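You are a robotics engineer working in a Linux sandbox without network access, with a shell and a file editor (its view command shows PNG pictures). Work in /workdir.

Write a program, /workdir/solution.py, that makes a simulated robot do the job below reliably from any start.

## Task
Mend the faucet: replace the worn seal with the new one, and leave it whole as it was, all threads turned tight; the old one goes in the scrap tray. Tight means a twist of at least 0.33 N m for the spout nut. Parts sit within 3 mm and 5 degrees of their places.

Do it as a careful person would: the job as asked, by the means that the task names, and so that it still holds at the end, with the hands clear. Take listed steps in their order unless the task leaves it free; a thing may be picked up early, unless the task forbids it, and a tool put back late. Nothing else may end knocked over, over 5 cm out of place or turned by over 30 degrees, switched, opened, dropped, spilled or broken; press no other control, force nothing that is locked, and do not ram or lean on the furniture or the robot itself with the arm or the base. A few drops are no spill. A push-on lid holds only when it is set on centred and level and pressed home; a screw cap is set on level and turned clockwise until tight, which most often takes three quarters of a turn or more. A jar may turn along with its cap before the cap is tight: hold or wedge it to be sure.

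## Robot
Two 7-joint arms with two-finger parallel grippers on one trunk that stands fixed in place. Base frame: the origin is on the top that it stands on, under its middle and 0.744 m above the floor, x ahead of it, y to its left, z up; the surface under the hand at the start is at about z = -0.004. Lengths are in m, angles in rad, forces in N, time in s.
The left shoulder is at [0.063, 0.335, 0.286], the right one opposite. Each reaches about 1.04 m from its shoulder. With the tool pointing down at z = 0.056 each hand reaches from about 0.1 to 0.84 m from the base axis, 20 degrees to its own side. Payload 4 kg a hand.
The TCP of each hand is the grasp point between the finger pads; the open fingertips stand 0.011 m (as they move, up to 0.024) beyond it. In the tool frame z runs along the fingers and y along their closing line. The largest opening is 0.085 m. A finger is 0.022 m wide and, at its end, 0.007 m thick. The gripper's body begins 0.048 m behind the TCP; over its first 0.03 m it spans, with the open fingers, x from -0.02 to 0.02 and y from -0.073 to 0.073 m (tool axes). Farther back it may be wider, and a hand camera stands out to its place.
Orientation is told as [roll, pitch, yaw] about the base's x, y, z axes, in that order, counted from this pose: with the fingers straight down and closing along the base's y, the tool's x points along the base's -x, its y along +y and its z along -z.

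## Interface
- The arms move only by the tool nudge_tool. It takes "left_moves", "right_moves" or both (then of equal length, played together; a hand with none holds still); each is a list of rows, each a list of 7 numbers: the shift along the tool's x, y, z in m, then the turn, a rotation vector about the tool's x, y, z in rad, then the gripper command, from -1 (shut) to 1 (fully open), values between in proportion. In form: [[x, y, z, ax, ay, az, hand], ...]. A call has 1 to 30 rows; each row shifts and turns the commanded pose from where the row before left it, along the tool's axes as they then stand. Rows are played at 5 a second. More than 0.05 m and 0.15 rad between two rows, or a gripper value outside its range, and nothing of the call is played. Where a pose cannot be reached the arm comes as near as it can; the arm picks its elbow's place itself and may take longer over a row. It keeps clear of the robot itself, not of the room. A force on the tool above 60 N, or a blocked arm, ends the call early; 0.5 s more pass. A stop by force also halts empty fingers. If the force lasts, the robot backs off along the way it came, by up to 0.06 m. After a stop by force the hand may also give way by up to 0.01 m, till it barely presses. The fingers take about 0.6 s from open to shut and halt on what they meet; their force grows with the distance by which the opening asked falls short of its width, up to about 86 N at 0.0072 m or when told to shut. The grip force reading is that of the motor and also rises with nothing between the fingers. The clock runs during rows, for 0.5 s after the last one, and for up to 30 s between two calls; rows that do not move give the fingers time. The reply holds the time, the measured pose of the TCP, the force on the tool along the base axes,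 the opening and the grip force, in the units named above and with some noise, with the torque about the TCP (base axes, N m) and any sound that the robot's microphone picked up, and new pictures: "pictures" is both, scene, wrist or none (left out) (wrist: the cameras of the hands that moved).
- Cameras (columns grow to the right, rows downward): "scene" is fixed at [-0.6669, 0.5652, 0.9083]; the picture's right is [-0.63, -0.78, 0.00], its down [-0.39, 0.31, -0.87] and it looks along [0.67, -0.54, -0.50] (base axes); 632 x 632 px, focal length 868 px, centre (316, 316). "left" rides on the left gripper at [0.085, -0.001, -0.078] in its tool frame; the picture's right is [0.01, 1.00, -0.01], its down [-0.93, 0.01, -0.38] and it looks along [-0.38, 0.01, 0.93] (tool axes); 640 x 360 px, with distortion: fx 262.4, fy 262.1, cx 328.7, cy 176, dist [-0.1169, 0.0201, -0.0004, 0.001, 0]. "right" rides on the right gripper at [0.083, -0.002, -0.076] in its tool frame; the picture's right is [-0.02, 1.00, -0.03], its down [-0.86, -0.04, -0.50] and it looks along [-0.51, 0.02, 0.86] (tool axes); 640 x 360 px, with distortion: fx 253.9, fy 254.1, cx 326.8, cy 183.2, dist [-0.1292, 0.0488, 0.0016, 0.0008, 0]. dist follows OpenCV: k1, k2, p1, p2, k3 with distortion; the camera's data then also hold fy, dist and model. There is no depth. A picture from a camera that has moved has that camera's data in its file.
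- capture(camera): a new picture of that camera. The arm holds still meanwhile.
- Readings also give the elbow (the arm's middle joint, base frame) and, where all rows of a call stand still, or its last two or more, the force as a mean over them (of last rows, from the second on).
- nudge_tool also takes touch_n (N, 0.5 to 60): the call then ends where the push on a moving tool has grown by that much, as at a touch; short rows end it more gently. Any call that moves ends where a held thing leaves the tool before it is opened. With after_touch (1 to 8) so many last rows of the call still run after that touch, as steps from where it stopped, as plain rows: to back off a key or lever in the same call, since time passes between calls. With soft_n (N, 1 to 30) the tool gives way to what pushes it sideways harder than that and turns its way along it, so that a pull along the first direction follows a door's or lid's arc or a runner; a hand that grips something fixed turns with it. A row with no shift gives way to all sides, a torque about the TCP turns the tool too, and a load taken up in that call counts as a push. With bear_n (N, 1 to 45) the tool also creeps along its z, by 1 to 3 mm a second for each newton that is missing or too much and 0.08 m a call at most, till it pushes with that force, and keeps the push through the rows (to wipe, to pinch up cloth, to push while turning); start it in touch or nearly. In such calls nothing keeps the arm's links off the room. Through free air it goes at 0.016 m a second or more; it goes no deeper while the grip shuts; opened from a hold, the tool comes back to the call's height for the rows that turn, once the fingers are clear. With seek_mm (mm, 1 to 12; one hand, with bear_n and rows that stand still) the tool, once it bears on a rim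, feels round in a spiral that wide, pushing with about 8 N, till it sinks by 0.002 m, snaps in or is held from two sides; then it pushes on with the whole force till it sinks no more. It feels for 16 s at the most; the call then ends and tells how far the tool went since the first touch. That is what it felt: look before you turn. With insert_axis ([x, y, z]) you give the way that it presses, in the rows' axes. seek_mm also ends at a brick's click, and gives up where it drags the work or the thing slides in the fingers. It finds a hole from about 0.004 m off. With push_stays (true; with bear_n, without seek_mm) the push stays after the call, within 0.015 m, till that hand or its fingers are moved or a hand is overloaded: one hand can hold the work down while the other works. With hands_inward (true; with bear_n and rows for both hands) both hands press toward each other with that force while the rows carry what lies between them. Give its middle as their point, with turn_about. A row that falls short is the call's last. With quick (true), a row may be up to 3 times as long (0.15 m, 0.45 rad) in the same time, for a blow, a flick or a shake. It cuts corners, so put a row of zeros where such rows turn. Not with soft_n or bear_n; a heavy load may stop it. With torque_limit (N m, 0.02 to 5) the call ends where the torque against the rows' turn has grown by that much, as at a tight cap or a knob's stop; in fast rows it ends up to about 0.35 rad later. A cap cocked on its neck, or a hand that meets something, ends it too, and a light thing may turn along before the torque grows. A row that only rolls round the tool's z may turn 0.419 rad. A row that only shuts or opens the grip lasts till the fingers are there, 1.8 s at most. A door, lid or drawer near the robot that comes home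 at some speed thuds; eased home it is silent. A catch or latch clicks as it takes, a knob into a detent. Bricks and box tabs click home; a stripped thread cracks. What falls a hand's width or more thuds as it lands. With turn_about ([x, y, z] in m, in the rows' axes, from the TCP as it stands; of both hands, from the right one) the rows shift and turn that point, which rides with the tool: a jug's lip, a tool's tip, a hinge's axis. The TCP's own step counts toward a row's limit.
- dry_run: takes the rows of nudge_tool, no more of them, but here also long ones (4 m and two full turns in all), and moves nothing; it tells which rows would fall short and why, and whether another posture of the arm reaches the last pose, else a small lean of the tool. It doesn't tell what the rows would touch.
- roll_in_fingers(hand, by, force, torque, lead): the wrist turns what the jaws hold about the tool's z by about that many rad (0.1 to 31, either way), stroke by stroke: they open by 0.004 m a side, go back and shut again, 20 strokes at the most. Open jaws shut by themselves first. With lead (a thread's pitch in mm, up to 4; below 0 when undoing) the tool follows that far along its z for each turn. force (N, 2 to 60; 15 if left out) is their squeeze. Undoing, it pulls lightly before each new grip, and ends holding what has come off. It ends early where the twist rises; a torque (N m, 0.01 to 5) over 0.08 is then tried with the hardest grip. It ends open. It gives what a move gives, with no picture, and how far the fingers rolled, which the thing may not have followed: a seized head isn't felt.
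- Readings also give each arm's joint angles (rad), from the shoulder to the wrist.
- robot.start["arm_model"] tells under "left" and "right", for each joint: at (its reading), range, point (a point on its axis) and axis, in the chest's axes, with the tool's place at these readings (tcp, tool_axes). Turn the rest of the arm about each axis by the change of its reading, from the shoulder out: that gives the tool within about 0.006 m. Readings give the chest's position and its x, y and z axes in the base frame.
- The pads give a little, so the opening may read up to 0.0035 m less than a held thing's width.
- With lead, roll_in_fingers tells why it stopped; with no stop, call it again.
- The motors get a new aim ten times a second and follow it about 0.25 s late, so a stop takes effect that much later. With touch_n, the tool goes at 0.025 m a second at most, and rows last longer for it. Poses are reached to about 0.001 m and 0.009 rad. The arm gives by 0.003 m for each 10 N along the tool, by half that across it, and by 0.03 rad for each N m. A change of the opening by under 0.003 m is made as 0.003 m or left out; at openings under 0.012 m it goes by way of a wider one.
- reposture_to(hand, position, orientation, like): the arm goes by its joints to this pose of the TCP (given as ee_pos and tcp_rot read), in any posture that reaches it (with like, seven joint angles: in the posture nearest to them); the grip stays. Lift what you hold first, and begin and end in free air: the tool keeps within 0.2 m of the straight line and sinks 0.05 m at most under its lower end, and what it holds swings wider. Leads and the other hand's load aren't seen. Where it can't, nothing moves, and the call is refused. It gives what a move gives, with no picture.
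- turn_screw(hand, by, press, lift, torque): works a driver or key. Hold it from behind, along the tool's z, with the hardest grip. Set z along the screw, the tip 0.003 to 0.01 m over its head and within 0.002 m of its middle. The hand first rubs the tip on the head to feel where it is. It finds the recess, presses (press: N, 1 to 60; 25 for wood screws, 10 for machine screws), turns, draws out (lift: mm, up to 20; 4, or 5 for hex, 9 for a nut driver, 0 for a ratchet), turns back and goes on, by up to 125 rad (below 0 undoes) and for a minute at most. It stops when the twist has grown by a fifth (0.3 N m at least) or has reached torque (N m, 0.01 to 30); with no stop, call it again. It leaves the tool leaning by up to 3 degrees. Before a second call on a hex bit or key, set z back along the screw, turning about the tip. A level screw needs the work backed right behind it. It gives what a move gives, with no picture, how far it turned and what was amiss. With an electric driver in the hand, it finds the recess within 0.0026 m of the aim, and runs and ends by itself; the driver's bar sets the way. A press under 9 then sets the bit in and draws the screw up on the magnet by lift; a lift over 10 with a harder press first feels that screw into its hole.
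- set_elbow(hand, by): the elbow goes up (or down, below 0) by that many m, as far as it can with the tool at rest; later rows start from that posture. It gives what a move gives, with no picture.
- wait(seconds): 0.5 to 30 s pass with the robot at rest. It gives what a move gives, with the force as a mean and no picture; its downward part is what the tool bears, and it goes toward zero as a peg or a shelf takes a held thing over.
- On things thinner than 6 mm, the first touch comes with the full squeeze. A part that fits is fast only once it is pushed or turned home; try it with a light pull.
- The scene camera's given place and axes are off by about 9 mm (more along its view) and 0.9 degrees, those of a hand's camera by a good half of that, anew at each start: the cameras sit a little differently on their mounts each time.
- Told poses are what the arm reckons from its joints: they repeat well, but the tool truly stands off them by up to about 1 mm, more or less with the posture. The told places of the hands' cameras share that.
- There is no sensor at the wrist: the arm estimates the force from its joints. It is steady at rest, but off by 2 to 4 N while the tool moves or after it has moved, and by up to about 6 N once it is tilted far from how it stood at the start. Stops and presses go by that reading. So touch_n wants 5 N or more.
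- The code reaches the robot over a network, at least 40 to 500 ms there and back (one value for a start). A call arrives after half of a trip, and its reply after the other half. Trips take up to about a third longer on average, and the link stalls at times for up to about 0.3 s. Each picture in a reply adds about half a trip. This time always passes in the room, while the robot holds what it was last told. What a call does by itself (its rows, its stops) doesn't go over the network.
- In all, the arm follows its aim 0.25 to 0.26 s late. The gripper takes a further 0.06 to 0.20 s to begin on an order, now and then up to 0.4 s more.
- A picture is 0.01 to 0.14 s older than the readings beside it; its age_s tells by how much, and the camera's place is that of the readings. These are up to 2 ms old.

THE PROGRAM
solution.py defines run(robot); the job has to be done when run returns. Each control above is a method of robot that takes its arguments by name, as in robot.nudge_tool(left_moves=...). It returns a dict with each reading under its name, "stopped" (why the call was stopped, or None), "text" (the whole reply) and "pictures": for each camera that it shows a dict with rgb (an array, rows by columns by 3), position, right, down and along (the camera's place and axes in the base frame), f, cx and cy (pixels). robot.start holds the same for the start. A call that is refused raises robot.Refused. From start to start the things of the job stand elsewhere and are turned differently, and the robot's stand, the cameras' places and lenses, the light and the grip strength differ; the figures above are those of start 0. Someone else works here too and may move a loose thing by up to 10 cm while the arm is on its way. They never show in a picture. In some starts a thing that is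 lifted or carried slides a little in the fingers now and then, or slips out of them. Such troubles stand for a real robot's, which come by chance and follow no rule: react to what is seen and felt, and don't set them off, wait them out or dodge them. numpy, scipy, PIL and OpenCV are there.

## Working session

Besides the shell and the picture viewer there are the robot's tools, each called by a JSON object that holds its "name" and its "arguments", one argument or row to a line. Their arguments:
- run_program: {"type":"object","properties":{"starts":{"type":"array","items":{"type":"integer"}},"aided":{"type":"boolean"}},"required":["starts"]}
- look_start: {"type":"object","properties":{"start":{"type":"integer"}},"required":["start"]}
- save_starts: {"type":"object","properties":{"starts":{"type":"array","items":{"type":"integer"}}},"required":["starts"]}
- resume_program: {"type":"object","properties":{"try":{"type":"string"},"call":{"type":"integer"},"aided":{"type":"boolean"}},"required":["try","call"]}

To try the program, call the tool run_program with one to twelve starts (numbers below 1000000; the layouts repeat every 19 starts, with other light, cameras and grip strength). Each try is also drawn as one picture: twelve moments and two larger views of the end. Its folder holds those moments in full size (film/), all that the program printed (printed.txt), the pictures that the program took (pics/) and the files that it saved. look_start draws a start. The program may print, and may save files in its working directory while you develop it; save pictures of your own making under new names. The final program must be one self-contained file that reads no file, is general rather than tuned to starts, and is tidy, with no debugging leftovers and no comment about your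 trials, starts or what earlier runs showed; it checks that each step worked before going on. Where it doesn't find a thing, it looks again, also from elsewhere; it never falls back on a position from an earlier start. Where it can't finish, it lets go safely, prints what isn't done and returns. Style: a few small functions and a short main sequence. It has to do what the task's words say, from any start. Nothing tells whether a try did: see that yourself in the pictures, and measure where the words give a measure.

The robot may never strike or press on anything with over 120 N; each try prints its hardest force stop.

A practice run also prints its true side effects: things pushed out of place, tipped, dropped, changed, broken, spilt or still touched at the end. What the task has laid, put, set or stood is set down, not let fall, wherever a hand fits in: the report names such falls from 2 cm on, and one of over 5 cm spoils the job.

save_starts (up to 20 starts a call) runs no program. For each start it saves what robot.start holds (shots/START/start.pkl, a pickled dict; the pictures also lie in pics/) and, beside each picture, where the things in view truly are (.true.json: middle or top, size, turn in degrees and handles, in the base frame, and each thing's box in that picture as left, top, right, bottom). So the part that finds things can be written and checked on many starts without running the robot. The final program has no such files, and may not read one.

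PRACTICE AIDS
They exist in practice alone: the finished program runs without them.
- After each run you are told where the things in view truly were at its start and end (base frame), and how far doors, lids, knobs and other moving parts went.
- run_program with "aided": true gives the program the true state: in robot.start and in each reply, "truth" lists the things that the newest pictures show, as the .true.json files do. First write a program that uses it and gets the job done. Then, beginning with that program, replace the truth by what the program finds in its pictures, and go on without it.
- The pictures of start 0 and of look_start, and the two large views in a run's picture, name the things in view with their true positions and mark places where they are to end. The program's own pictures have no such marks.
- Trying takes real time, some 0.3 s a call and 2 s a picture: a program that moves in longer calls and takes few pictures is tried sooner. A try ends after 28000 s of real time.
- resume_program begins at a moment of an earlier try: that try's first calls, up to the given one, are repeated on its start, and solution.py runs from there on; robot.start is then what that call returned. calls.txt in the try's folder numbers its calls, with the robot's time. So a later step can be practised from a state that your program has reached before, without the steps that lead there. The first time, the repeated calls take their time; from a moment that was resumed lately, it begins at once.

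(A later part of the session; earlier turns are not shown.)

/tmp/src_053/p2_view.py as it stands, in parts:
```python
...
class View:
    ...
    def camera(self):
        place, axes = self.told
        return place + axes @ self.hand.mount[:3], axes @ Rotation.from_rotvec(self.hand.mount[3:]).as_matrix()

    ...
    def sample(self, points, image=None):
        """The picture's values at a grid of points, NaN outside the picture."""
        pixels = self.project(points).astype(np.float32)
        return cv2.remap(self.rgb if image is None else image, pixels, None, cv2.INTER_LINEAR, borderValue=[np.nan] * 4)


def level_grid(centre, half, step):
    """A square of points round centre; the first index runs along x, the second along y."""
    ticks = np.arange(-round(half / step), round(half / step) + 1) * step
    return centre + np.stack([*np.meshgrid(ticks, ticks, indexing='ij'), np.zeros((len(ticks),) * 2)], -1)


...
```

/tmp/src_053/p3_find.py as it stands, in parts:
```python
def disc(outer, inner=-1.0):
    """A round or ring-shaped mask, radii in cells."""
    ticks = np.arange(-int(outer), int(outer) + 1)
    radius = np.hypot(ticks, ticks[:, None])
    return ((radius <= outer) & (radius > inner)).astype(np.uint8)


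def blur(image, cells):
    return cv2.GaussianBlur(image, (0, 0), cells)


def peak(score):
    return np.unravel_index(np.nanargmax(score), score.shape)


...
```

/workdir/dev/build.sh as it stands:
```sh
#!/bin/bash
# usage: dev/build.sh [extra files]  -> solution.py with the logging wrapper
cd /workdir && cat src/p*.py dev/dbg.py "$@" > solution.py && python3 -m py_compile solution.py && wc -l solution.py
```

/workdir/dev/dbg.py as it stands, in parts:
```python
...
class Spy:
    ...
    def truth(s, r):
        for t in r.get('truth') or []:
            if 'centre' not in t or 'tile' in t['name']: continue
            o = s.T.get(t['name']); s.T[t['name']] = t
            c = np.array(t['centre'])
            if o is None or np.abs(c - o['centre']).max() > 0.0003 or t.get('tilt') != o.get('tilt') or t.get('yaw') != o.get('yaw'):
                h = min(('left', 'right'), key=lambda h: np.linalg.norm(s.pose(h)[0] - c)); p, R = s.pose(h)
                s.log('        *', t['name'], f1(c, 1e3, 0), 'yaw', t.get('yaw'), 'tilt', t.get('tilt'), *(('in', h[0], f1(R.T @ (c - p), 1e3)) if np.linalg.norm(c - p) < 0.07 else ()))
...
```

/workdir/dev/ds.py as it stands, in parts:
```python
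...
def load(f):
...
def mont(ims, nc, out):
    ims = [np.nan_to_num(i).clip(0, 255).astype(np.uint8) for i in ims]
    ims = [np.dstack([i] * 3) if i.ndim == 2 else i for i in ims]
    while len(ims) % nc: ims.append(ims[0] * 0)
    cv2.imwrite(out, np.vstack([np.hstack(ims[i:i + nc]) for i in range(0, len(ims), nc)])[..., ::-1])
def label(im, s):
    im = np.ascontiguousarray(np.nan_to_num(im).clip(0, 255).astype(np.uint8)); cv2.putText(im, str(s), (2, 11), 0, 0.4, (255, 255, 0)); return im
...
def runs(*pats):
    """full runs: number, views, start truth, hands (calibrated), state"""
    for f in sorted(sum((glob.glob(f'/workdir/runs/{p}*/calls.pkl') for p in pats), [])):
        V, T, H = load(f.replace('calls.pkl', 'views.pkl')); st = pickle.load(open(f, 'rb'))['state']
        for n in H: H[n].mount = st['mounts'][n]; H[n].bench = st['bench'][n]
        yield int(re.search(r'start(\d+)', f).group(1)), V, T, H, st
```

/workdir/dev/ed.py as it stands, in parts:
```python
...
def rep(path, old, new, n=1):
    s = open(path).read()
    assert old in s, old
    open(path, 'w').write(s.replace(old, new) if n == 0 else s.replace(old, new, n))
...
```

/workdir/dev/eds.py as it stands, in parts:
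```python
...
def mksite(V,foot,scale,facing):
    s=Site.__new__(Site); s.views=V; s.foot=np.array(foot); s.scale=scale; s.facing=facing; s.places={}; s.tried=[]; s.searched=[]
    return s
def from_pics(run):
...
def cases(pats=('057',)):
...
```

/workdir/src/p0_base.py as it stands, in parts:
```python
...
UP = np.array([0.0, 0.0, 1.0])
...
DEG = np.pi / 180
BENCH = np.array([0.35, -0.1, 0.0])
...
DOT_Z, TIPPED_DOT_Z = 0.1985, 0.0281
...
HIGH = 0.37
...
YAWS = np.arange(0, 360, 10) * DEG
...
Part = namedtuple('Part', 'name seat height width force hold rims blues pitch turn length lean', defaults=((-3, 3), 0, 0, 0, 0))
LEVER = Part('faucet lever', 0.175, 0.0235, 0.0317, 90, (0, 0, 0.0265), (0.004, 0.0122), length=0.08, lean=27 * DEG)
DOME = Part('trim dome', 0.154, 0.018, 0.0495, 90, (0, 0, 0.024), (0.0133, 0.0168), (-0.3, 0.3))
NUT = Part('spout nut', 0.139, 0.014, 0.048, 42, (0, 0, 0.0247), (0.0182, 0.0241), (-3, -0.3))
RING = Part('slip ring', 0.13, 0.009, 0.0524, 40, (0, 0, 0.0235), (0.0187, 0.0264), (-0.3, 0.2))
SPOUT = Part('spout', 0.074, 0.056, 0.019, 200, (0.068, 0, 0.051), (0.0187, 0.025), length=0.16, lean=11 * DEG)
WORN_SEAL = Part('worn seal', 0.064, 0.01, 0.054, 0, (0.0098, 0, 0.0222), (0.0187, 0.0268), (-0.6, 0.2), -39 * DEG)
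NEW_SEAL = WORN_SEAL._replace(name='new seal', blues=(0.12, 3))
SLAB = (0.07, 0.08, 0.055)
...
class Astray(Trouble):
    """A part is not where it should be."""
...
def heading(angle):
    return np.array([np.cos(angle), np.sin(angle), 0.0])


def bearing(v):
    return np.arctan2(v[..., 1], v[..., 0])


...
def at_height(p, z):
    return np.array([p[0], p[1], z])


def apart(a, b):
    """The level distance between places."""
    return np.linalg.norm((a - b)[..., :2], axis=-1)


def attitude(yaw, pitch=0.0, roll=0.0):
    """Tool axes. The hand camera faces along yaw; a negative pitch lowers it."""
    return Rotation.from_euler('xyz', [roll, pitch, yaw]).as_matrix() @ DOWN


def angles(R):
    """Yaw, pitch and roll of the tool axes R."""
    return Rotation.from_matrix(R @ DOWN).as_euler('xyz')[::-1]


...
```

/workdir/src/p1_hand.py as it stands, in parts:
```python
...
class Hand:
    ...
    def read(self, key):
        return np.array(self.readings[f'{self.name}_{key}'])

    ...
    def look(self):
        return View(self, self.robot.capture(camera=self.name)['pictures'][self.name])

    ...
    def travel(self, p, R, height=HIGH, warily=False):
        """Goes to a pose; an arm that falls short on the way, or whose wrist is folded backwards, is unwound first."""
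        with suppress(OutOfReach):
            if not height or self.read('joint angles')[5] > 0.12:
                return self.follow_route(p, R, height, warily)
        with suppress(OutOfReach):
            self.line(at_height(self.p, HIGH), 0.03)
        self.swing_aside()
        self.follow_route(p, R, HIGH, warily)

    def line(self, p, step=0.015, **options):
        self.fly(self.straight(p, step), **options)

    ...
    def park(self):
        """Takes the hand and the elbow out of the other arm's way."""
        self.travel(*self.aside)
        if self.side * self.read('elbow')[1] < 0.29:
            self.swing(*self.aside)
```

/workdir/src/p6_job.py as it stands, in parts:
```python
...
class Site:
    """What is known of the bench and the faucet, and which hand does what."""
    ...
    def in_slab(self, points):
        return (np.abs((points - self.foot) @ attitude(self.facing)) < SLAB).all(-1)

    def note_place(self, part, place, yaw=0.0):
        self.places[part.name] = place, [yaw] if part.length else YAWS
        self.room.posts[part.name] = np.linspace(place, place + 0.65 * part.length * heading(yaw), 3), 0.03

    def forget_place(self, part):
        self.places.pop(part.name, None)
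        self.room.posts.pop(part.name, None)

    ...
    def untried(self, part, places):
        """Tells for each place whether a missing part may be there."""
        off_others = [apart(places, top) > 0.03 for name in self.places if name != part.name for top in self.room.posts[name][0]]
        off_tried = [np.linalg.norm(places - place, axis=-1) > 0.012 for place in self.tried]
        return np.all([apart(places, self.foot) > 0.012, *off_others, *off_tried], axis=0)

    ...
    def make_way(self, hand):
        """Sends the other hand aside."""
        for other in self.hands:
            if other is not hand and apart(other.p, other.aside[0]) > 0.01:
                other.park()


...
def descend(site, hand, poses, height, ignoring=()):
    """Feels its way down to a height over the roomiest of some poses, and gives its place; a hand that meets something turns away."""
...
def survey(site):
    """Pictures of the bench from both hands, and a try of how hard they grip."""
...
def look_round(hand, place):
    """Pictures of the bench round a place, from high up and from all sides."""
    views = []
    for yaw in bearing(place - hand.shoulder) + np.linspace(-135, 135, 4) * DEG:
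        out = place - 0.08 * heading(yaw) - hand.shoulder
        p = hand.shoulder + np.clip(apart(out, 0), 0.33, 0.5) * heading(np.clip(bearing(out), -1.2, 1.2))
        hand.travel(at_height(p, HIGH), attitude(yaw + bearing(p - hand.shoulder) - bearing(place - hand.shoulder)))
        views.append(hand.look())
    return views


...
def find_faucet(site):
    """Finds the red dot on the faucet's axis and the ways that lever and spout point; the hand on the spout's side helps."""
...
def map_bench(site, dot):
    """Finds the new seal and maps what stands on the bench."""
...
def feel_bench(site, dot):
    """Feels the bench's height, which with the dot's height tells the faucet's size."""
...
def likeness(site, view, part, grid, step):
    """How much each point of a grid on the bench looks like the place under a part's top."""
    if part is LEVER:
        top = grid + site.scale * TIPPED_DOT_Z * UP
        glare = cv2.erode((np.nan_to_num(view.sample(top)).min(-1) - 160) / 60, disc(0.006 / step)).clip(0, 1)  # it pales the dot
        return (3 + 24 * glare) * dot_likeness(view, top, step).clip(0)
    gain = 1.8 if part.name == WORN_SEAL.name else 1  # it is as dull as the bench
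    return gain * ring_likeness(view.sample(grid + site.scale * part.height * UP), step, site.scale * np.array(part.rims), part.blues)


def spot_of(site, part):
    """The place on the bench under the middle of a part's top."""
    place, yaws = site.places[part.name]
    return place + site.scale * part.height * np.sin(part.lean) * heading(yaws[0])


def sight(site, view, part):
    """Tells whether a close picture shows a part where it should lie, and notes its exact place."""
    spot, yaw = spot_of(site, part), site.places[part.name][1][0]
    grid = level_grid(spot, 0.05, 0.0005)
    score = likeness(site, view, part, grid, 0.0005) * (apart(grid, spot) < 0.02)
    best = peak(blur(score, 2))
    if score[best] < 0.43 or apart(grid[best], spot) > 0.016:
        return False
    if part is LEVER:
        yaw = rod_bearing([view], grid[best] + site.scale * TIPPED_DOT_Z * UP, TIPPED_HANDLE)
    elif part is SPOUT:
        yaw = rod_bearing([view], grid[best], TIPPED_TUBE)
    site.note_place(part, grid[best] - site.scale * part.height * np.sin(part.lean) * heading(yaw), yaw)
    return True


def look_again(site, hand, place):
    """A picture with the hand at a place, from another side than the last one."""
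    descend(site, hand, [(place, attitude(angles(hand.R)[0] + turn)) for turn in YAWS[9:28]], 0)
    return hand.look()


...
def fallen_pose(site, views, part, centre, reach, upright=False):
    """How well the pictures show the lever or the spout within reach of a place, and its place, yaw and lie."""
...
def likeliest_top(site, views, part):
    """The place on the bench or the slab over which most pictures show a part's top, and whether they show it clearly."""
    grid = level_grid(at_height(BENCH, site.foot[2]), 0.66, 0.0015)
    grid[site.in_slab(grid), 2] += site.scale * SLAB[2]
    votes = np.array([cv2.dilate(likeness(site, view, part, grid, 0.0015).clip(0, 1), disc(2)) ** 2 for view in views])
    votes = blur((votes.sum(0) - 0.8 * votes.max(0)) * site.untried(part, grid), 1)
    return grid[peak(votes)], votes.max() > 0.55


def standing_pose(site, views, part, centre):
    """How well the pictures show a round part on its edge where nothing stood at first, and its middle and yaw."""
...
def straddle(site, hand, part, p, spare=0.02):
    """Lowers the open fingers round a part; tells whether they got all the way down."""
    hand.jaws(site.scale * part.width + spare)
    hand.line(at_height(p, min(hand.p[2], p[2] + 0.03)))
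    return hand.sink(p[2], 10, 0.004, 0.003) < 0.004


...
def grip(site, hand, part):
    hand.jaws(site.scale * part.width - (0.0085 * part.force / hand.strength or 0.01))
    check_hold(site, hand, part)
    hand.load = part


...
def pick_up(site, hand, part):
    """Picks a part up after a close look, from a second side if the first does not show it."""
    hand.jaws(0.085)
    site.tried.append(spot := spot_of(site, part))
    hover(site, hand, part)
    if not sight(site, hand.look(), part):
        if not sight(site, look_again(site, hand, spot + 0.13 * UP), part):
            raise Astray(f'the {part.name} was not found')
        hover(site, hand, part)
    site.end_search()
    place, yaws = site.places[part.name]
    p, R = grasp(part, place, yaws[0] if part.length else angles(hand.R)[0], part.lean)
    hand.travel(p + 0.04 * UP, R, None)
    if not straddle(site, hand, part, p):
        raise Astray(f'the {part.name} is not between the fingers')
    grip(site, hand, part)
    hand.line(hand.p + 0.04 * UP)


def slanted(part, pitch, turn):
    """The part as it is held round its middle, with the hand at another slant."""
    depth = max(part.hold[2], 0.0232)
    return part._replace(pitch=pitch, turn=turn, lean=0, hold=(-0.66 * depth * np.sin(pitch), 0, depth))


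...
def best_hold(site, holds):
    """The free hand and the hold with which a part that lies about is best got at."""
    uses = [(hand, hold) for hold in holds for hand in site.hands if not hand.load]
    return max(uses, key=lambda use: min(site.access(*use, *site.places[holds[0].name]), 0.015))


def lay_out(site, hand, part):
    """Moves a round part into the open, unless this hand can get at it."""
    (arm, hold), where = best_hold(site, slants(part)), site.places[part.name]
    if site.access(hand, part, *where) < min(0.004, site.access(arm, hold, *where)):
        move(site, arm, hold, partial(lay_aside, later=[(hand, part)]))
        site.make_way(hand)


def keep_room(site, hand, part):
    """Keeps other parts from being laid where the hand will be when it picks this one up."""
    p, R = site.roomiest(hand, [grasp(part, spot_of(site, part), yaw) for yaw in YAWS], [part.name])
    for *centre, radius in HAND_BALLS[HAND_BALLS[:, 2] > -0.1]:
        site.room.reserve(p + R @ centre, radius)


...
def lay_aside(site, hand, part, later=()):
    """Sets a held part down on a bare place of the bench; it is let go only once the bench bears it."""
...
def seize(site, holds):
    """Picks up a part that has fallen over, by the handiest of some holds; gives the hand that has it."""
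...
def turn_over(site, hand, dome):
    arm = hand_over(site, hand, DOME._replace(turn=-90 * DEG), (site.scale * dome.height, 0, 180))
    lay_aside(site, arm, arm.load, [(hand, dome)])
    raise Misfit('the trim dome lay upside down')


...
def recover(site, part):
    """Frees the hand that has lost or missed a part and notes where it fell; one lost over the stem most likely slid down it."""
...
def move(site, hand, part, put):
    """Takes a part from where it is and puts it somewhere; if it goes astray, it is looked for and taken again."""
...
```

```bash
cd /workdir && cat dev/ed.py && python3 - <<'E'
exec(open('dev/ed.py').read())
rep(B, "NUT = Part(", "UPTURNED_DOME = DOME._replace(rims=(0.0133, 0.0247))\nNUT = Part(")
rep(J, '''    """Tells whether a close picture shows a part where it should lie, and notes its exact place."""
    spot, yaw = spot_of(site, part), site.places[part.name][1][0]
    grid = level_grid(spot, 0.05, 0.0005)
    score = likeness(site, view, part, grid, 0.0005) * (apart(grid, spot) < 0.02)
    best = peak(blur(score, 2))
    if score[best] < 0.43 or apart(grid[best], spot) > 0.016:
        return False
''', '''    """The face that a part shows in a close picture of where it should lie, or None; notes its exact place."""
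    spot, yaw = spot_of(site, part), site.places[part.name][1][0]
    grid = level_grid(spot, 0.05, 0.0005)
    scores = [(likeness(site, view, face, grid, 0.0005) * (apart(grid, spot) < 0.02), face) for face in faces(part)]
    score, face = max(scores, key=lambda seen: seen[0].max())
    best = peak(blur(score, 2))
    if score[best] < 0.43 or apart(grid[best], spot) > 0.016:
        return None
''')
rep(J, '''heading(yaw), yaw)
    return True
''', '''heading(yaw), yaw)
    return face
''')
rep(J, '''    gain = 1.8 if part.name == WORN_SEAL.name else 1  # it is as dull as the bench
''', '''    gain = 1.8 if part.name == WORN_SEAL.name else 0.8 if part is UPTURNED_DOME else 1  # the worn seal is as dull as the bench
''')
rep(J, '''def spot_of(site, part):''', '''def faces(part):
    return [part, UPTURNED_DOME] if part.name == DOME.name else [part]


def spot_of(site, part):''')
rep(J, '''    """A picture with the hand at a place, from another side than the last one."""
    descend(site, hand, [(place, attitude(angles(hand.R)[0] + turn)) for turn in YAWS[9:28]], 0)
''', '''    """A picture with the hand as near to a place as it gets, from another side than the last one."""
    with suppress(Trouble):
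        descend(site, hand, [(place, attitude(angles(hand.R)[0] + turn)) for turn in YAWS[9:28]], 0)
''')
rep(J, '''        hand.travel(at_height(p, HIGH), attitude(yaw + bearing(p - hand.shoulder) - bearing(place - hand.shoulder)))
''', '''        with suppress(OutOfReach):
            hand.travel(at_height(p, HIGH), attitude(yaw + bearing(p - hand.shoulder) - bearing(place - hand.shoulder)))
''')
rep(J, '''    if not sight(site, hand.look(), part):
        if not sight(site, look_again(site, hand, spot + 0.13 * UP), part):
''', '''    if not (face := sight(site, hand.look(), part)):
        if not (face := sight(site, look_again(site, hand, spot + 0.13 * UP), part)):
''')
rep(J, '''    if not straddle(site, hand, part, p):
        raise Astray(f'the {part.name} is not between the fingers')
    grip(site, hand, part)
    hand.line(hand.p + 0.04 * UP)
''', '''    if not straddle(site, hand, part, p):
        site.room.posts['snag'] = [p + side * 0.04 * R[:, 1] for side in (-1, 1)], 0.005
        raise Astray(f'the {part.name} is not between the fingers')
    grip(site, hand, part)
    hand.line(hand.p + 0.04 * UP)
    if face is UPTURNED_DOME:
        turn_over(site, hand, part)
''')
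E
cat dev/ds.py
```

```text
def sub(path, a, b, new):
    s = open(path).read()
    i = s.index(a); j = s.index(b, i) if b else len(s)
    open(path, 'w').write(s[:i] + new + s[j:])
def rep(path, old, new, n=1):
    s = open(path).read()
    assert old in s, old
    open(path, 'w').write(s.replace(old, new) if n == 0 else s.replace(old, new, n))
B, HD, VW, F, RM, FP, J = ('/workdir/src/' + n for n in ('p0_base.py', 'p1_hand.py', 'p2_view.py', 'p3_find.py', 'p4_room.py', 'p5_parts.py', 'p6_job.py'))
import pickle, glob, types, sys, re
import numpy as np
np.set_printoptions(precision=3, suppress=True, linewidth=200)
for f in sorted(glob.glob('/workdir/src/p*.py')): exec(compile(open(f).read(), f, 'exec'))
def fake(name, pose=None, q=None):
    rd = {name + '_ee_pos': [0.3, 0, 0.4], name + '_tcp_rot': [0, 0, 0], name + '_joint angles': [0] * 7, name + '_finger_gap': 0.085}
    return Hand(None, name, rd)
def load(f):
    raw = pickle.load(open(f, 'rb'))
    H = {n: fake(n) for n in ('left', 'right')}
    V = []; T = {}
    for r in raw:
        h = H[r['hand']]
        h.readings[h.name + '_ee_pos'] = r['pose'][0]; h.readings[h.name + '_tcp_rot'] = angles(r['pose'][1])[::-1]
        h.readings[h.name + '_finger_gap'] = r.get('gap', 0.085)
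        v = View(h, r['pic']); v.tag = r['tag']; v.raw = r; v.pose = r['pose']; v.truth = {t['name']: t for t in r['truth'] or []}
        V.append(v)
        for t in r['truth'] or []: T.setdefault(t['name'] + ('' if 'centre' in t else ' top'), t)
    return V, T, H
def surveys(*pats):
    for f in sorted(sum((glob.glob(f'/workdir/runs/{p}*/views.pkl') for p in pats or ['01[56]']), [])):
        n = int(re.search(r'start(\d+)', f).group(1))
        if n != 72: yield (n, *load(f))
def mont(ims, nc, out):
    ims = [np.nan_to_num(i).clip(0, 255).astype(np.uint8) for i in ims]
    ims = [np.dstack([i] * 3) if i.ndim == 2 else i for i in ims]
    while len(ims) % nc: ims.append(ims[0] * 0)
    cv2.imwrite(out, np.vstack([np.hstack(ims[i:i + nc]) for i in range(0, len(ims), nc)])[..., ::-1])
def label(im, s):
    im = np.ascontiguousarray(np.nan_to_num(im).clip(0, 255).astype(np.uint8)); cv2.putText(im, str(s), (2, 11), 0, 0.4, (255, 255, 0)); return im
def facts(T):
    c = np.array(T['worn seal']['centre']); z0 = T['leaflet']['foot_top_z'][0]
    s = (T['faucet lever']['foot_top_z'][1] - z0) / 0.216
    return at_height(c, z0 + 0.2015 * s), z0, s

def runs(*pats):
    """full runs: number, views, start truth, hands (calibrated), state"""
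    for f in sorted(sum((glob.glob(f'/workdir/runs/{p}*/calls.pkl') for p in pats), [])):
        V, T, H = load(f.replace('calls.pkl', 'views.pkl')); st = pickle.load(open(f, 'rb'))['state']
        for n in H: H[n].mount = st['mounts'][n]; H[n].bench = st['bench'][n]
        yield int(re.search(r'start(\d+)', f).group(1)), V, T, H, st
```

```bash
cd /workdir && cat > dev/t55.py <<'E'
exec(open('/workdir/dev/eds.py').read())
import time
class R_: pass
for n,site,part,far,near,c,yaw in cases():
    site.room=R_(); site.room.posts={k:(np.array([v[0]]),0.03) for k,v in site.places.items()}
    out=[]
    for views in far,near:
        t=time.time()
        cen=np.mean([v.camera()[0] for v in views],0)
        s,m,y=standing_pose(site,views,part,cen if views is far else c+np.array([.05,.04,0]))
        top,clear=likeliest_top(site,views,part)
        out.append(f'{s:.2f} e{apart(m,c)*1e3:4.0f} y{abs((y-yaw+np.pi/2)%np.pi-np.pi/2)/DEG:3.0f} {"CLEAR" if clear else "     "}')
    print(n,part.name.split()[0].ljust(5),*out,f'{time.time()-t:.1f}s',flush=True)
E
timeout 570 python3 dev/t55.py
```

```text
290 trim  0.54 e   3 y 20       0.51 e 416 y 10       2.3s
290 new   0.96 e   2 y  0       1.00 e   2 y  0       2.3s
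290 spout 0.68 e   2 y  0       0.86 e   3 y  0       2.3s
290 slip  1.00 e   1 y  0       1.00 e   2 y  0       2.3s
290 worn  0.84 e   3 y  0       0.82 e   2 y  0       2.3s
291 trim  0.83 e   2 y  0       0.68 e   0 y 10       2.3s
291 new   1.00 e   1 y  0       1.00 e   2 y  0       2.2s
291 spout 0.92 e   2 y  0       0.93 e   2 y  0       2.2s
291 slip  1.00 e   2 y  0       1.00 e   3 y  0       2.2s
291 worn  0.75 e   1 y  0       0.77 e   0 y  0       2.3s
292 trim  0.57 e  15 y 10       0.63 e   2 y  0       2.1s
292 new   1.00 e   2 y  0       1.00 e   4 y  0       2.2s
292 spout 0.99 e   4 y  0       1.00 e   2 y  0       2.2s
292 slip  1.00 e  11 y  0       1.00 e  10 y  0       2.3s
292 worn  1.00 e  96 y  0       0.99 e  96 y  0       2.3s
293 trim  0.78 e 171 y 80       0.78 e 172 y 80       2.1s
293 new   1.00 e   3 y  0       1.00 e   2 y  0       2.1s
293 spout 0.90 e   3 y  0       0.99 e   2 y  0       2.1s
293 slip  0.78 e   1 y  0       1.00 e   2 y  0       2.1s
293 worn  0.70 e   4 y  0       0.71 e   2 y  0       2.2s
294 trim  0.60 e   6 y 10       0.94 e 181 y 90       2.1s
294 new   1.00 e   2 y 10       1.00 e   2 y  0       2.1s
294 spout 1.00 e   3 y  0       0.94 e   0 y  0       2.1s
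294 slip  0.88 e   0 y 10       0.86 e   0 y  0       2.1s
294 worn  0.57 e 627 y 60       0.53 e   3 y 10       2.2s
295 trim  0.71 e 104 y 50       0.72 e 102 y 50       2.1s
295 new   0.78 e   2 y  0       0.73 e   4 y 20       2.2s
295 spout 0.78 e   3 y  0       0.79 e   0 y  0       2.2s
295 slip  0.98 e   3 y  0       0.99 e   2 y  0       2.2s
296 new   1.00 e   3 y  0       1.00 e   2 y  0       2.1s
296 spout 0.94 e   1 y  0       0.90 e   3 y  0       2.1s
296 slip  0.97 e   3 y  0       0.99 e   0 y  0       2.1s
297 new   0.77 e   3 y  0       0.77 e   3 y  0       2.1s
297 spout 0.85 e   2 y  0       0.97 e   2 y  0       2.1s
297 slip  0.89 e   2 y 10       0.94 e   4 y  0       2.3s
297 worn  0.70 e 281 y 30       0.60 e 283 y 50       2.3s
1030 worn  0.63 e 331 ynan CLEAR 0.62 e 147 ynan CLEAR 2.2s
1033 slip  1.00 e   3 ynan       1.00 e   0 ynan       2.2s
```

```bash
cd /workdir && cat > dev/t56.py <<'E'
exec(open('/workdir/dev/eds.py').read())
class R_: pass
def lt(site,views,fs):
    grid = level_grid(at_height(BENCH, site.foot[2]), 0.66, 0.0015)
    grid[site.in_slab(grid), 2] += site.scale * SLAB[2]
    L=[np.array([cv2.dilate(likeness(site, view, f, grid, 0.0015).clip(0, 1), disc(2)) ** 2 for view in views]) for f in fs]
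    o=[]
    for votes in L+[np.max(L,0)]:
        votes = blur((votes.sum(0) - 0.8 * votes.max(0)) * (apart(grid,site.foot)>0.012), 1)
        o.append((grid[peak(votes)], votes.max()))
    return o
V,S,dot,f=from_pics('056_start1026'); site=mksite(S,at_height(dot,-.004),(dot[2]+.004)/DOT_Z,f)
print(1026,lt(site,[V[f'{k}_left'] for k in(117,119,123,125)],faces(DOME)))
for n,V,T,H,st in runs('057'):
    site=mksite([],st['foot'],st['scale'],st['yaws']['faucet lever'])
    W=[v for v in V if 'look_over' in v.tag]
    for k in range(0,len(W),4):
        t=W[k+3].truth['trim dome']; c=np.array(t['centre'])
        vis=sum(np.isfinite(v.sample(c[None,None])).all() for v in W[k:k+4])
        print(n,k,t['tilt'],vis,*[f'{s:.2f}/{apart(p,c)*1e3:.0f}'.ljust(10) for p,s in lt(site,W[k:k+4],faces(DOME))],flush=True)
E
timeout 570 python3 dev/t56.py
```

```text
1026 [(array([ 0.476,  0.284, -0.004]), np.float64(0.460763683009221)), (array([ 0.476,  0.284, -0.004]), np.float64(0.730809285998659)), (array([ 0.476,  0.284, -0.004]), np.float64(0.7325799492284293))]
290 0 90 3 0.13/274   0.06/274   0.13/274  
290 4 90 4 0.17/273   0.07/276   0.17/273  
290 8 0 3 0.38/2     0.11/3     0.38/2    
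290 12 0 3 0.38/2     0.10/4     0.38/2    
290 16 0 3 0.35/487   0.16/484   0.35/487  
290 20 0 3 0.38/490   0.18/492   0.38/490  
290 24 0 4 0.65/2     0.31/2     0.65/2    
290 28 0 3 0.52/2     0.22/2     0.52/2    
290 32 0 3 0.37/489   0.17/488   0.37/489  
290 36 0 3 0.36/488   0.17/489   0.36/488  
291 0 90 4 0.22/195   0.05/252   0.22/195  
291 4 90 4 0.28/194   0.05/254   0.28/194  
291 8 0 2 0.16/628   0.05/632   0.16/628  
291 12 0 2 0.15/831   0.04/825   0.15/831  
291 16 0 2 0.30/708   0.10/711   0.30/708  
291 20 0 2 0.32/708   0.12/713   0.32/708  
291 24 0 2 0.35/709   0.13/715   0.35/709  
291 28 0 2 0.32/710   0.12/713   0.32/710  
291 32 0 2 0.66/592   0.38/593   0.66/592  
291 36 0 2 0.65/591   0.37/590   0.65/591  
292 0 90 4 0.18/317   0.10/317   0.18/317  
292 4 90 4 0.22/317   0.14/317   0.22/317  
292 8 140 3 0.12/17    0.12/16    0.13/16   
292 12 140 3 0.16/18    0.21/16    0.22/16   
292 16 140 2 0.10/196   0.04/15    0.10/196  
292 20 140 2 0.11/279   0.04/15    0.11/279  
292 24 140 2 0.06/443   0.04/442   0.06/443  
292 28 140 2 0.08/15    0.06/14    0.08/15   
292 32 140 4 0.49/15    0.64/16    0.64/16   
292 36 140 2 0.22/15    0.16/14    0.24/16   
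293 0 90 4 0.47/222   0.26/221   0.47/222  
293 4 90 4 0.48/225   0.28/221   0.48/225  
293 8 0 3 0.58/2     0.13/4     0.58/2    
293 12 0 3 0.58/1     0.11/4     0.58/1    
293 16 0 3 0.53/3     0.17/2     0.53/3    
293 20 0 4 1.01/1     0.62/1     1.08/1    
293 24 0 4 0.83/1     0.43/2     0.83/1    
293 28 0 4 0.93/1     0.63/1     0.97/1    
293 32 0 4 1.06/1     0.42/1     1.06/1    
293 36 0 4 1.10/1     0.44/1     1.10/1    
293 40 0 3 0.68/1     0.25/2     0.68/1    
293 44 0 4 1.06/1     0.44/1     1.06/1    
294 0 90 3 0.48/213   0.20/215   0.48/213  
294 4 90 3 0.50/213   0.21/207   0.50/213  
294 8 0 4 1.12/1     0.54/1     1.12/1    
294 12 0 4 1.04/1     0.52/1     1.04/1    
294 16 0 4 1.02/1     0.62/1     1.02/1    
294 20 0 4 0.93/1     0.44/1     0.93/1    
294 24 0 4 0.95/1     0.43/1     0.95/1    
294 28 0 4 0.86/1     0.45/1     0.86/1    
294 32 0 4 1.04/1     0.53/1     1.04/1    
294 36 0 4 1.06/1     0.53/1     1.06/1    
295 0 90 4 0.33/418   0.21/415   0.33/418  
295 4 90 4 0.33/417   0.21/415   0.33/417  
295 8 0 3 0.27/427   0.10/4     0.27/427  
295 12 0 3 0.28/425   0.10/3     0.28/425  
295 16 0 3 0.48/381   0.28/379   0.48/381  
295 20 0 3 0.48/381   0.28/381   0.48/381  
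295 24 0 3 0.48/382   0.29/381   0.48/382  
295 28 0 3 0.47/382   0.27/379   0.47/382  
296 0 0 3 0.29/443   0.04/4     0.29/443  
296 4 0 3 0.34/2     0.10/4     0.34/2    
296 8 0 4 0.46/1     0.22/3     0.46/1    
296 12 0 4 0.42/1     0.25/3     0.43/1    
296 16 0 4 0.44/1     0.26/1     0.44/1    
296 20 0 4 0.45/2     0.31/1     0.45/2    
296 24 0 4 0.45/2     0.26/3     0.45/2    
297 0 0 3 0.28/1     0.11/6     0.28/1    
297 4 0 3 0.26/1     0.10/7     0.26/1    
297 8 0 3 0.50/560   0.16/564   0.50/560  
297 12 0 3 0.43/558   0.12/7     0.43/558  
297 16 0 3 0.46/558   0.13/563   0.46/558  
297 20 0 3 0.42/558   0.11/7     0.42/558  
297 24 0 3 0.50/486   0.27/486   0.50/486  
297 28 0 3 0.51/486   0.28/486   0.51/486  
```

```bash
cd /workdir && python3 - <<'E'
exec(open('dev/ed.py').read())
rep(J, '''    votes = np.array([cv2.dilate(likeness(site, view, part, grid, 0.0015).clip(0, 1), disc(2)) ** 2 for view in views])
''', '''    seen = np.max([[likeness(site, view, face, grid, 0.0015) for view in views] for face in faces(part)], 0)
    votes = np.array([cv2.dilate(score.clip(0, 1), disc(2)) ** 2 for score in seen])
''')
E
cat > dev/t55.py <<'E'
exec(open('/workdir/dev/eds.py').read())
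import time
class R_: pass
ims=[]
for n,site,part,far,near,c,yaw in cases():
    if part.name not in (DOME.name,WORN_SEAL.name): continue
    site.room=R_(); site.room.posts={k:(np.array([v[0]]),0.03) for k,v in site.places.items()}
    if n<1000:
        p=site.places[LEVER.name][0]; Site.note_place(site,LEVER,p,bearing(np.array(near[0].truth[LEVER.name]['centre'])-p))
    else:
        for q in DOME,NUT,RING:
            p,cl=likeliest_top(site,far+near,q); print(q.name,p,cl); site.note_place(q,p)
        s,p,y,lie=fallen_pose(site,far+near,LEVER,site.foot,0.45); print(s,p,y); site.note_place(LEVER,p,y)
    out=[]
    for views in far,near:
        cen=np.mean([v.camera()[0] for v in views],0)
        s,m,y=standing_pose(site,views,part,cen if views is far else c+np.array([.05,.04,0]))
        top,clear=likeliest_top(site,views,part)
        out.append(f'{s:.2f} e{apart(m,c)*1e3:4.0f} y{abs((y-yaw+np.pi/2)%np.pi-np.pi/2)/DEG:3.0f} {"CLEAR" if clear else "     "}')
        if apart(m,c)>0.02:
            for q in m,at_height(c,m[2]):
                ims+=[label(v.sample(level_grid(q,.06,.001)),f'{n} {part.name[:4]} {s:.2f}') for v in views]
    print(n,part.name.split()[0].ljust(5),*out,flush=True)
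mont(ims,8,'v/a.png')
E
timeout 570 python3 dev/t55.py
```

```text
290 trim  0.54 e   3 y 20       0.51 e 416 y 10      
290 worn  0.84 e   3 y  0       0.82 e   2 y  0      
291 trim  0.83 e   2 y  0       0.68 e   0 y 10      
291 worn  0.75 e   1 y  0       0.77 e   0 y  0      
292 trim  0.57 e  15 y 10       0.63 e   2 y  0      
292 worn  1.00 e  96 y  0       0.99 e  96 y  0      
293 trim  0.63 e   4 y  0       0.69 e   4 y 10      
293 worn  0.70 e   4 y  0       0.71 e   2 y  0      
294 trim  0.60 e   6 y 10       0.64 e   6 y 10      
294 worn  0.49 e 400 y 10       0.53 e   3 y 10      
295 trim  0.66 e   5 y  0       0.60 e   2 y  0      
297 worn  0.70 e 281 y 30       0.60 e 283 y 50      
trim dome [ 0.491  0.161 -0.009] True
spout nut [ 0.371 -0.489 -0.009] True
slip ring [ 0.362  0.17  -0.009] True
0.2182507 [ 0.42   0.047 -0.009] 1.7453292519943295
1030 worn  0.63 e 331 ynan       0.43 e 287 ynan CLEAR
```

View /workdir/v/a.png

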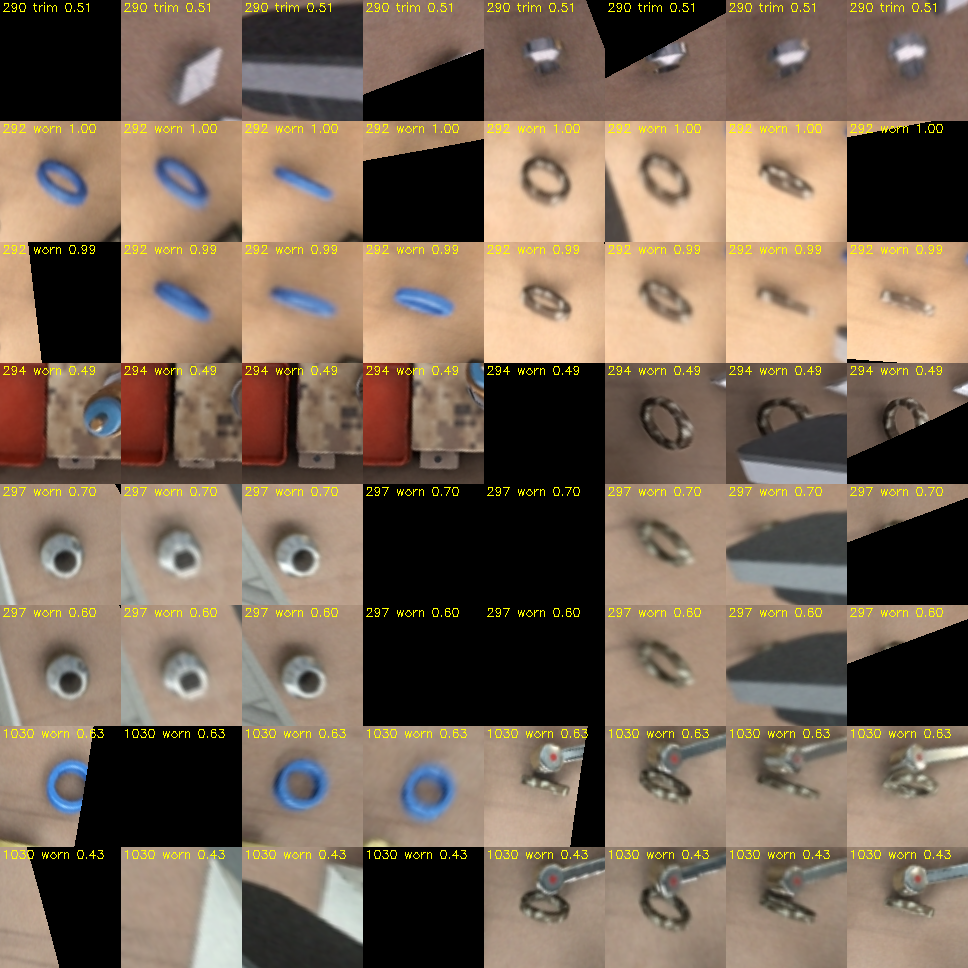

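```bash
cd /workdir && cat > dev/t55.py <<'E'
exec(open('/workdir/dev/eds.py').read())
import time
class R_: pass
RAD=float(sys.argv[1])
def untried(self, part, places):
        off_others = [apart(places, top) > RAD for name in self.places if name != part.name for top in self.room.posts[name][0]]
        return np.all([apart(places, self.foot) > 0.012, *off_others], axis=0)
Site.untried=untried
for n,site,part,far,near,c,yaw in cases():
    if part.name not in (DOME.name,WORN_SEAL.name): continue
    site.room=R_(); site.room.posts={k:(np.array([v[0]]),0.03) for k,v in site.places.items()}
    if n<1000:
        p=site.places[LEVER.name][0]; Site.note_place(site,LEVER,p,bearing(np.array(near[0].truth[LEVER.name]['centre'])-p))
    else:
        for q in DOME,NUT,RING,NEW_SEAL:
            p,cl=likeliest_top(site,far+near,q); site.note_place(q,p)
        site.note_place(LEVER,np.array([.42,.047,-.009]),1.745)
    out=[]
    for views in far,near:
        cen=np.mean([v.camera()[0] for v in views],0)
        s,m,y=standing_pose(site,views,part,cen if views is far else c+np.array([.05,.04,0]))
        out.append(f'{s:.2f} e{apart(m,c)*1e3:4.0f} y{abs((y-yaw+np.pi/2)%np.pi-np.pi/2)/DEG:3.0f}')
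    print(n,part.name.split()[0].ljust(5),*out,flush=True)
E
(timeout 570 python3 dev/t55.py 0.024 > /tmp/a.txt &  timeout 570 python3 dev/t55.py 0.02 > /tmp/b.txt; wait); paste /tmp/a.txt /tmp/b.txt
```

```text
290 trim  0.54 e   3 y 20 0.51 e 416 y 10	290 trim  0.54 e   3 y 20 0.51 e 416 y 10
290 worn  0.84 e   3 y  0 0.82 e   2 y  0	290 worn  0.84 e   3 y  0 0.82 e   2 y  0
291 trim  0.83 e   2 y  0 0.68 e   0 y 10	291 trim  0.83 e   2 y  0 0.68 e   0 y 10
291 worn  0.75 e   1 y  0 0.77 e   0 y  0	291 worn  0.75 e   1 y  0 0.77 e   0 y  0
292 trim  0.57 e  15 y 10 0.63 e   2 y  0	292 trim  0.57 e  15 y 10 0.63 e   2 y  0
292 worn  1.00 e  96 y  0 0.99 e  96 y  0	292 worn  1.00 e  96 y  0 0.99 e  96 y  0
293 trim  0.63 e   4 y  0 0.69 e   4 y 10	293 trim  0.63 e   4 y  0 0.69 e   4 y 10
293 worn  0.70 e   4 y  0 0.71 e   2 y  0	293 worn  0.70 e   4 y  0 0.71 e   2 y  0
294 trim  0.60 e   6 y 10 0.64 e   6 y 10	294 trim  0.60 e   6 y 10 0.64 e   6 y 10
294 worn  0.49 e 359 y 30 0.53 e   3 y 10	294 worn  0.52 e 400 y 80 0.53 e   3 y 10
295 trim  0.66 e   5 y  0 0.60 e   2 y  0	295 trim  0.66 e   5 y  0 0.60 e   2 y  0
297 worn  0.70 e 281 y 30 0.60 e 283 y 50	297 worn  0.73 e 595 y 10 0.60 e 283 y 50
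1030 worn  0.79 e   1 ynan 0.86 e   3 ynan	1030 worn  0.79 e   1 ynan 0.86 e   3 ynan
```

```bash
cd /workdir && python3 - <<'E'
exec(open('dev/ed.py').read())
rep(J, "apart(places, top) > 0.03 for name", "apart(places, top) > 0.024 for name")
E
cat > dev/e27.py <<'E'
RNG = np.random.default_rng()
_to = turn_over
def turn_over(site, hand, dome):
    print(f'[{SPY.n}] turn_over'); _to(site, hand, dome)
def trial(site, hand, part, chance=0.4):
    """stands a lying part on its edge (or flips the dome), misnotes its place and lets move() recover"""
    if RNG.random() > chance: return
    hold = slanted(part, -41 * DEG, 0)._replace(hold=(0.008, 0, 0.0225))
    arm, hold = best_hold(site, [hold])
    try:
        site.make_way(arm); pick_up(site, arm, hold); site.forget_place(part)
        lay_aside(site, arm, hold._replace(lean=90 * DEG))
        yaw = angles(arm.R)[0]; place = site.places[part.name][0] + part.height / 2 * heading(yaw)
        how = 'edge'
        if part is DOME and RNG.random() < 0.6:
            site.places[part.name] = place, [yaw + np.pi]
            arm = seize(site, [part._replace(hold=(0, 0, 0.012), pitch=pitch * DEG, lean=90 * DEG) for pitch in (-55, -75)])
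            arm.load = arm.load._replace(lean=-35 * DEG - arm.load.pitch)
            lay_aside(site, arm, arm.load, [(hand, part)]); place = site.places[part.name][0]; how = 'flip'
        site.note_place(part, place + RNG.uniform(0.04, 0.15) * heading(RNG.uniform(0, 7)))
    except Trouble as e:
        how = 'setup failed'; recover(site, part)
    print(f'[{SPY.n}] ==', part.name, how)
    move(site, hand, part, lay_aside)
    print(f'[{SPY.n}] ok')
def mend(site):
    survey(site); dot = find_faucet(site); map_bench(site, dot); feel_bench(site, dot)
    hand, helper = site.hand, site.helper
    nearer = min(site.hands, key=lambda arm: apart(arm.shoulder, dot))
    keep_room(site, hand, NEW_SEAL)
    move(site, nearer, LEVER, lay_aside)
    move(site, nearer, DOME, lay_aside); trial(site, nearer, DOME, 1)
    lay_out(site, hand, NEW_SEAL); trial(site, hand, NEW_SEAL, 0.25)
    keep_room(site, hand, NEW_SEAL)
    move(site, hand, NUT, lay_aside); trial(site, hand, NUT)
    move(site, hand, RING, lay_aside); trial(site, hand, RING, 0.25)
    move(site, helper, SPOUT, hold_aside)
    if RNG.random() < 0.5:
        move(site, hand, WORN_SEAL, lay_aside); trial(site, hand, WORN_SEAL, 1)
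    move(site, hand, WORN_SEAL, scrap)
    move(site, hand, NEW_SEAL, slip_on)
    move(site, helper, SPOUT, fit_spout)
    move(site, hand, RING, put_on)
    move(site, hand, NUT, screw_on)
    move(site, nearer, DOME, press_on)
    move(site, nearer, LEVER, fit_lever)
    nearer.park()
E
dev/build.sh dev/e27.py
```

```text
1692 solution.py
```

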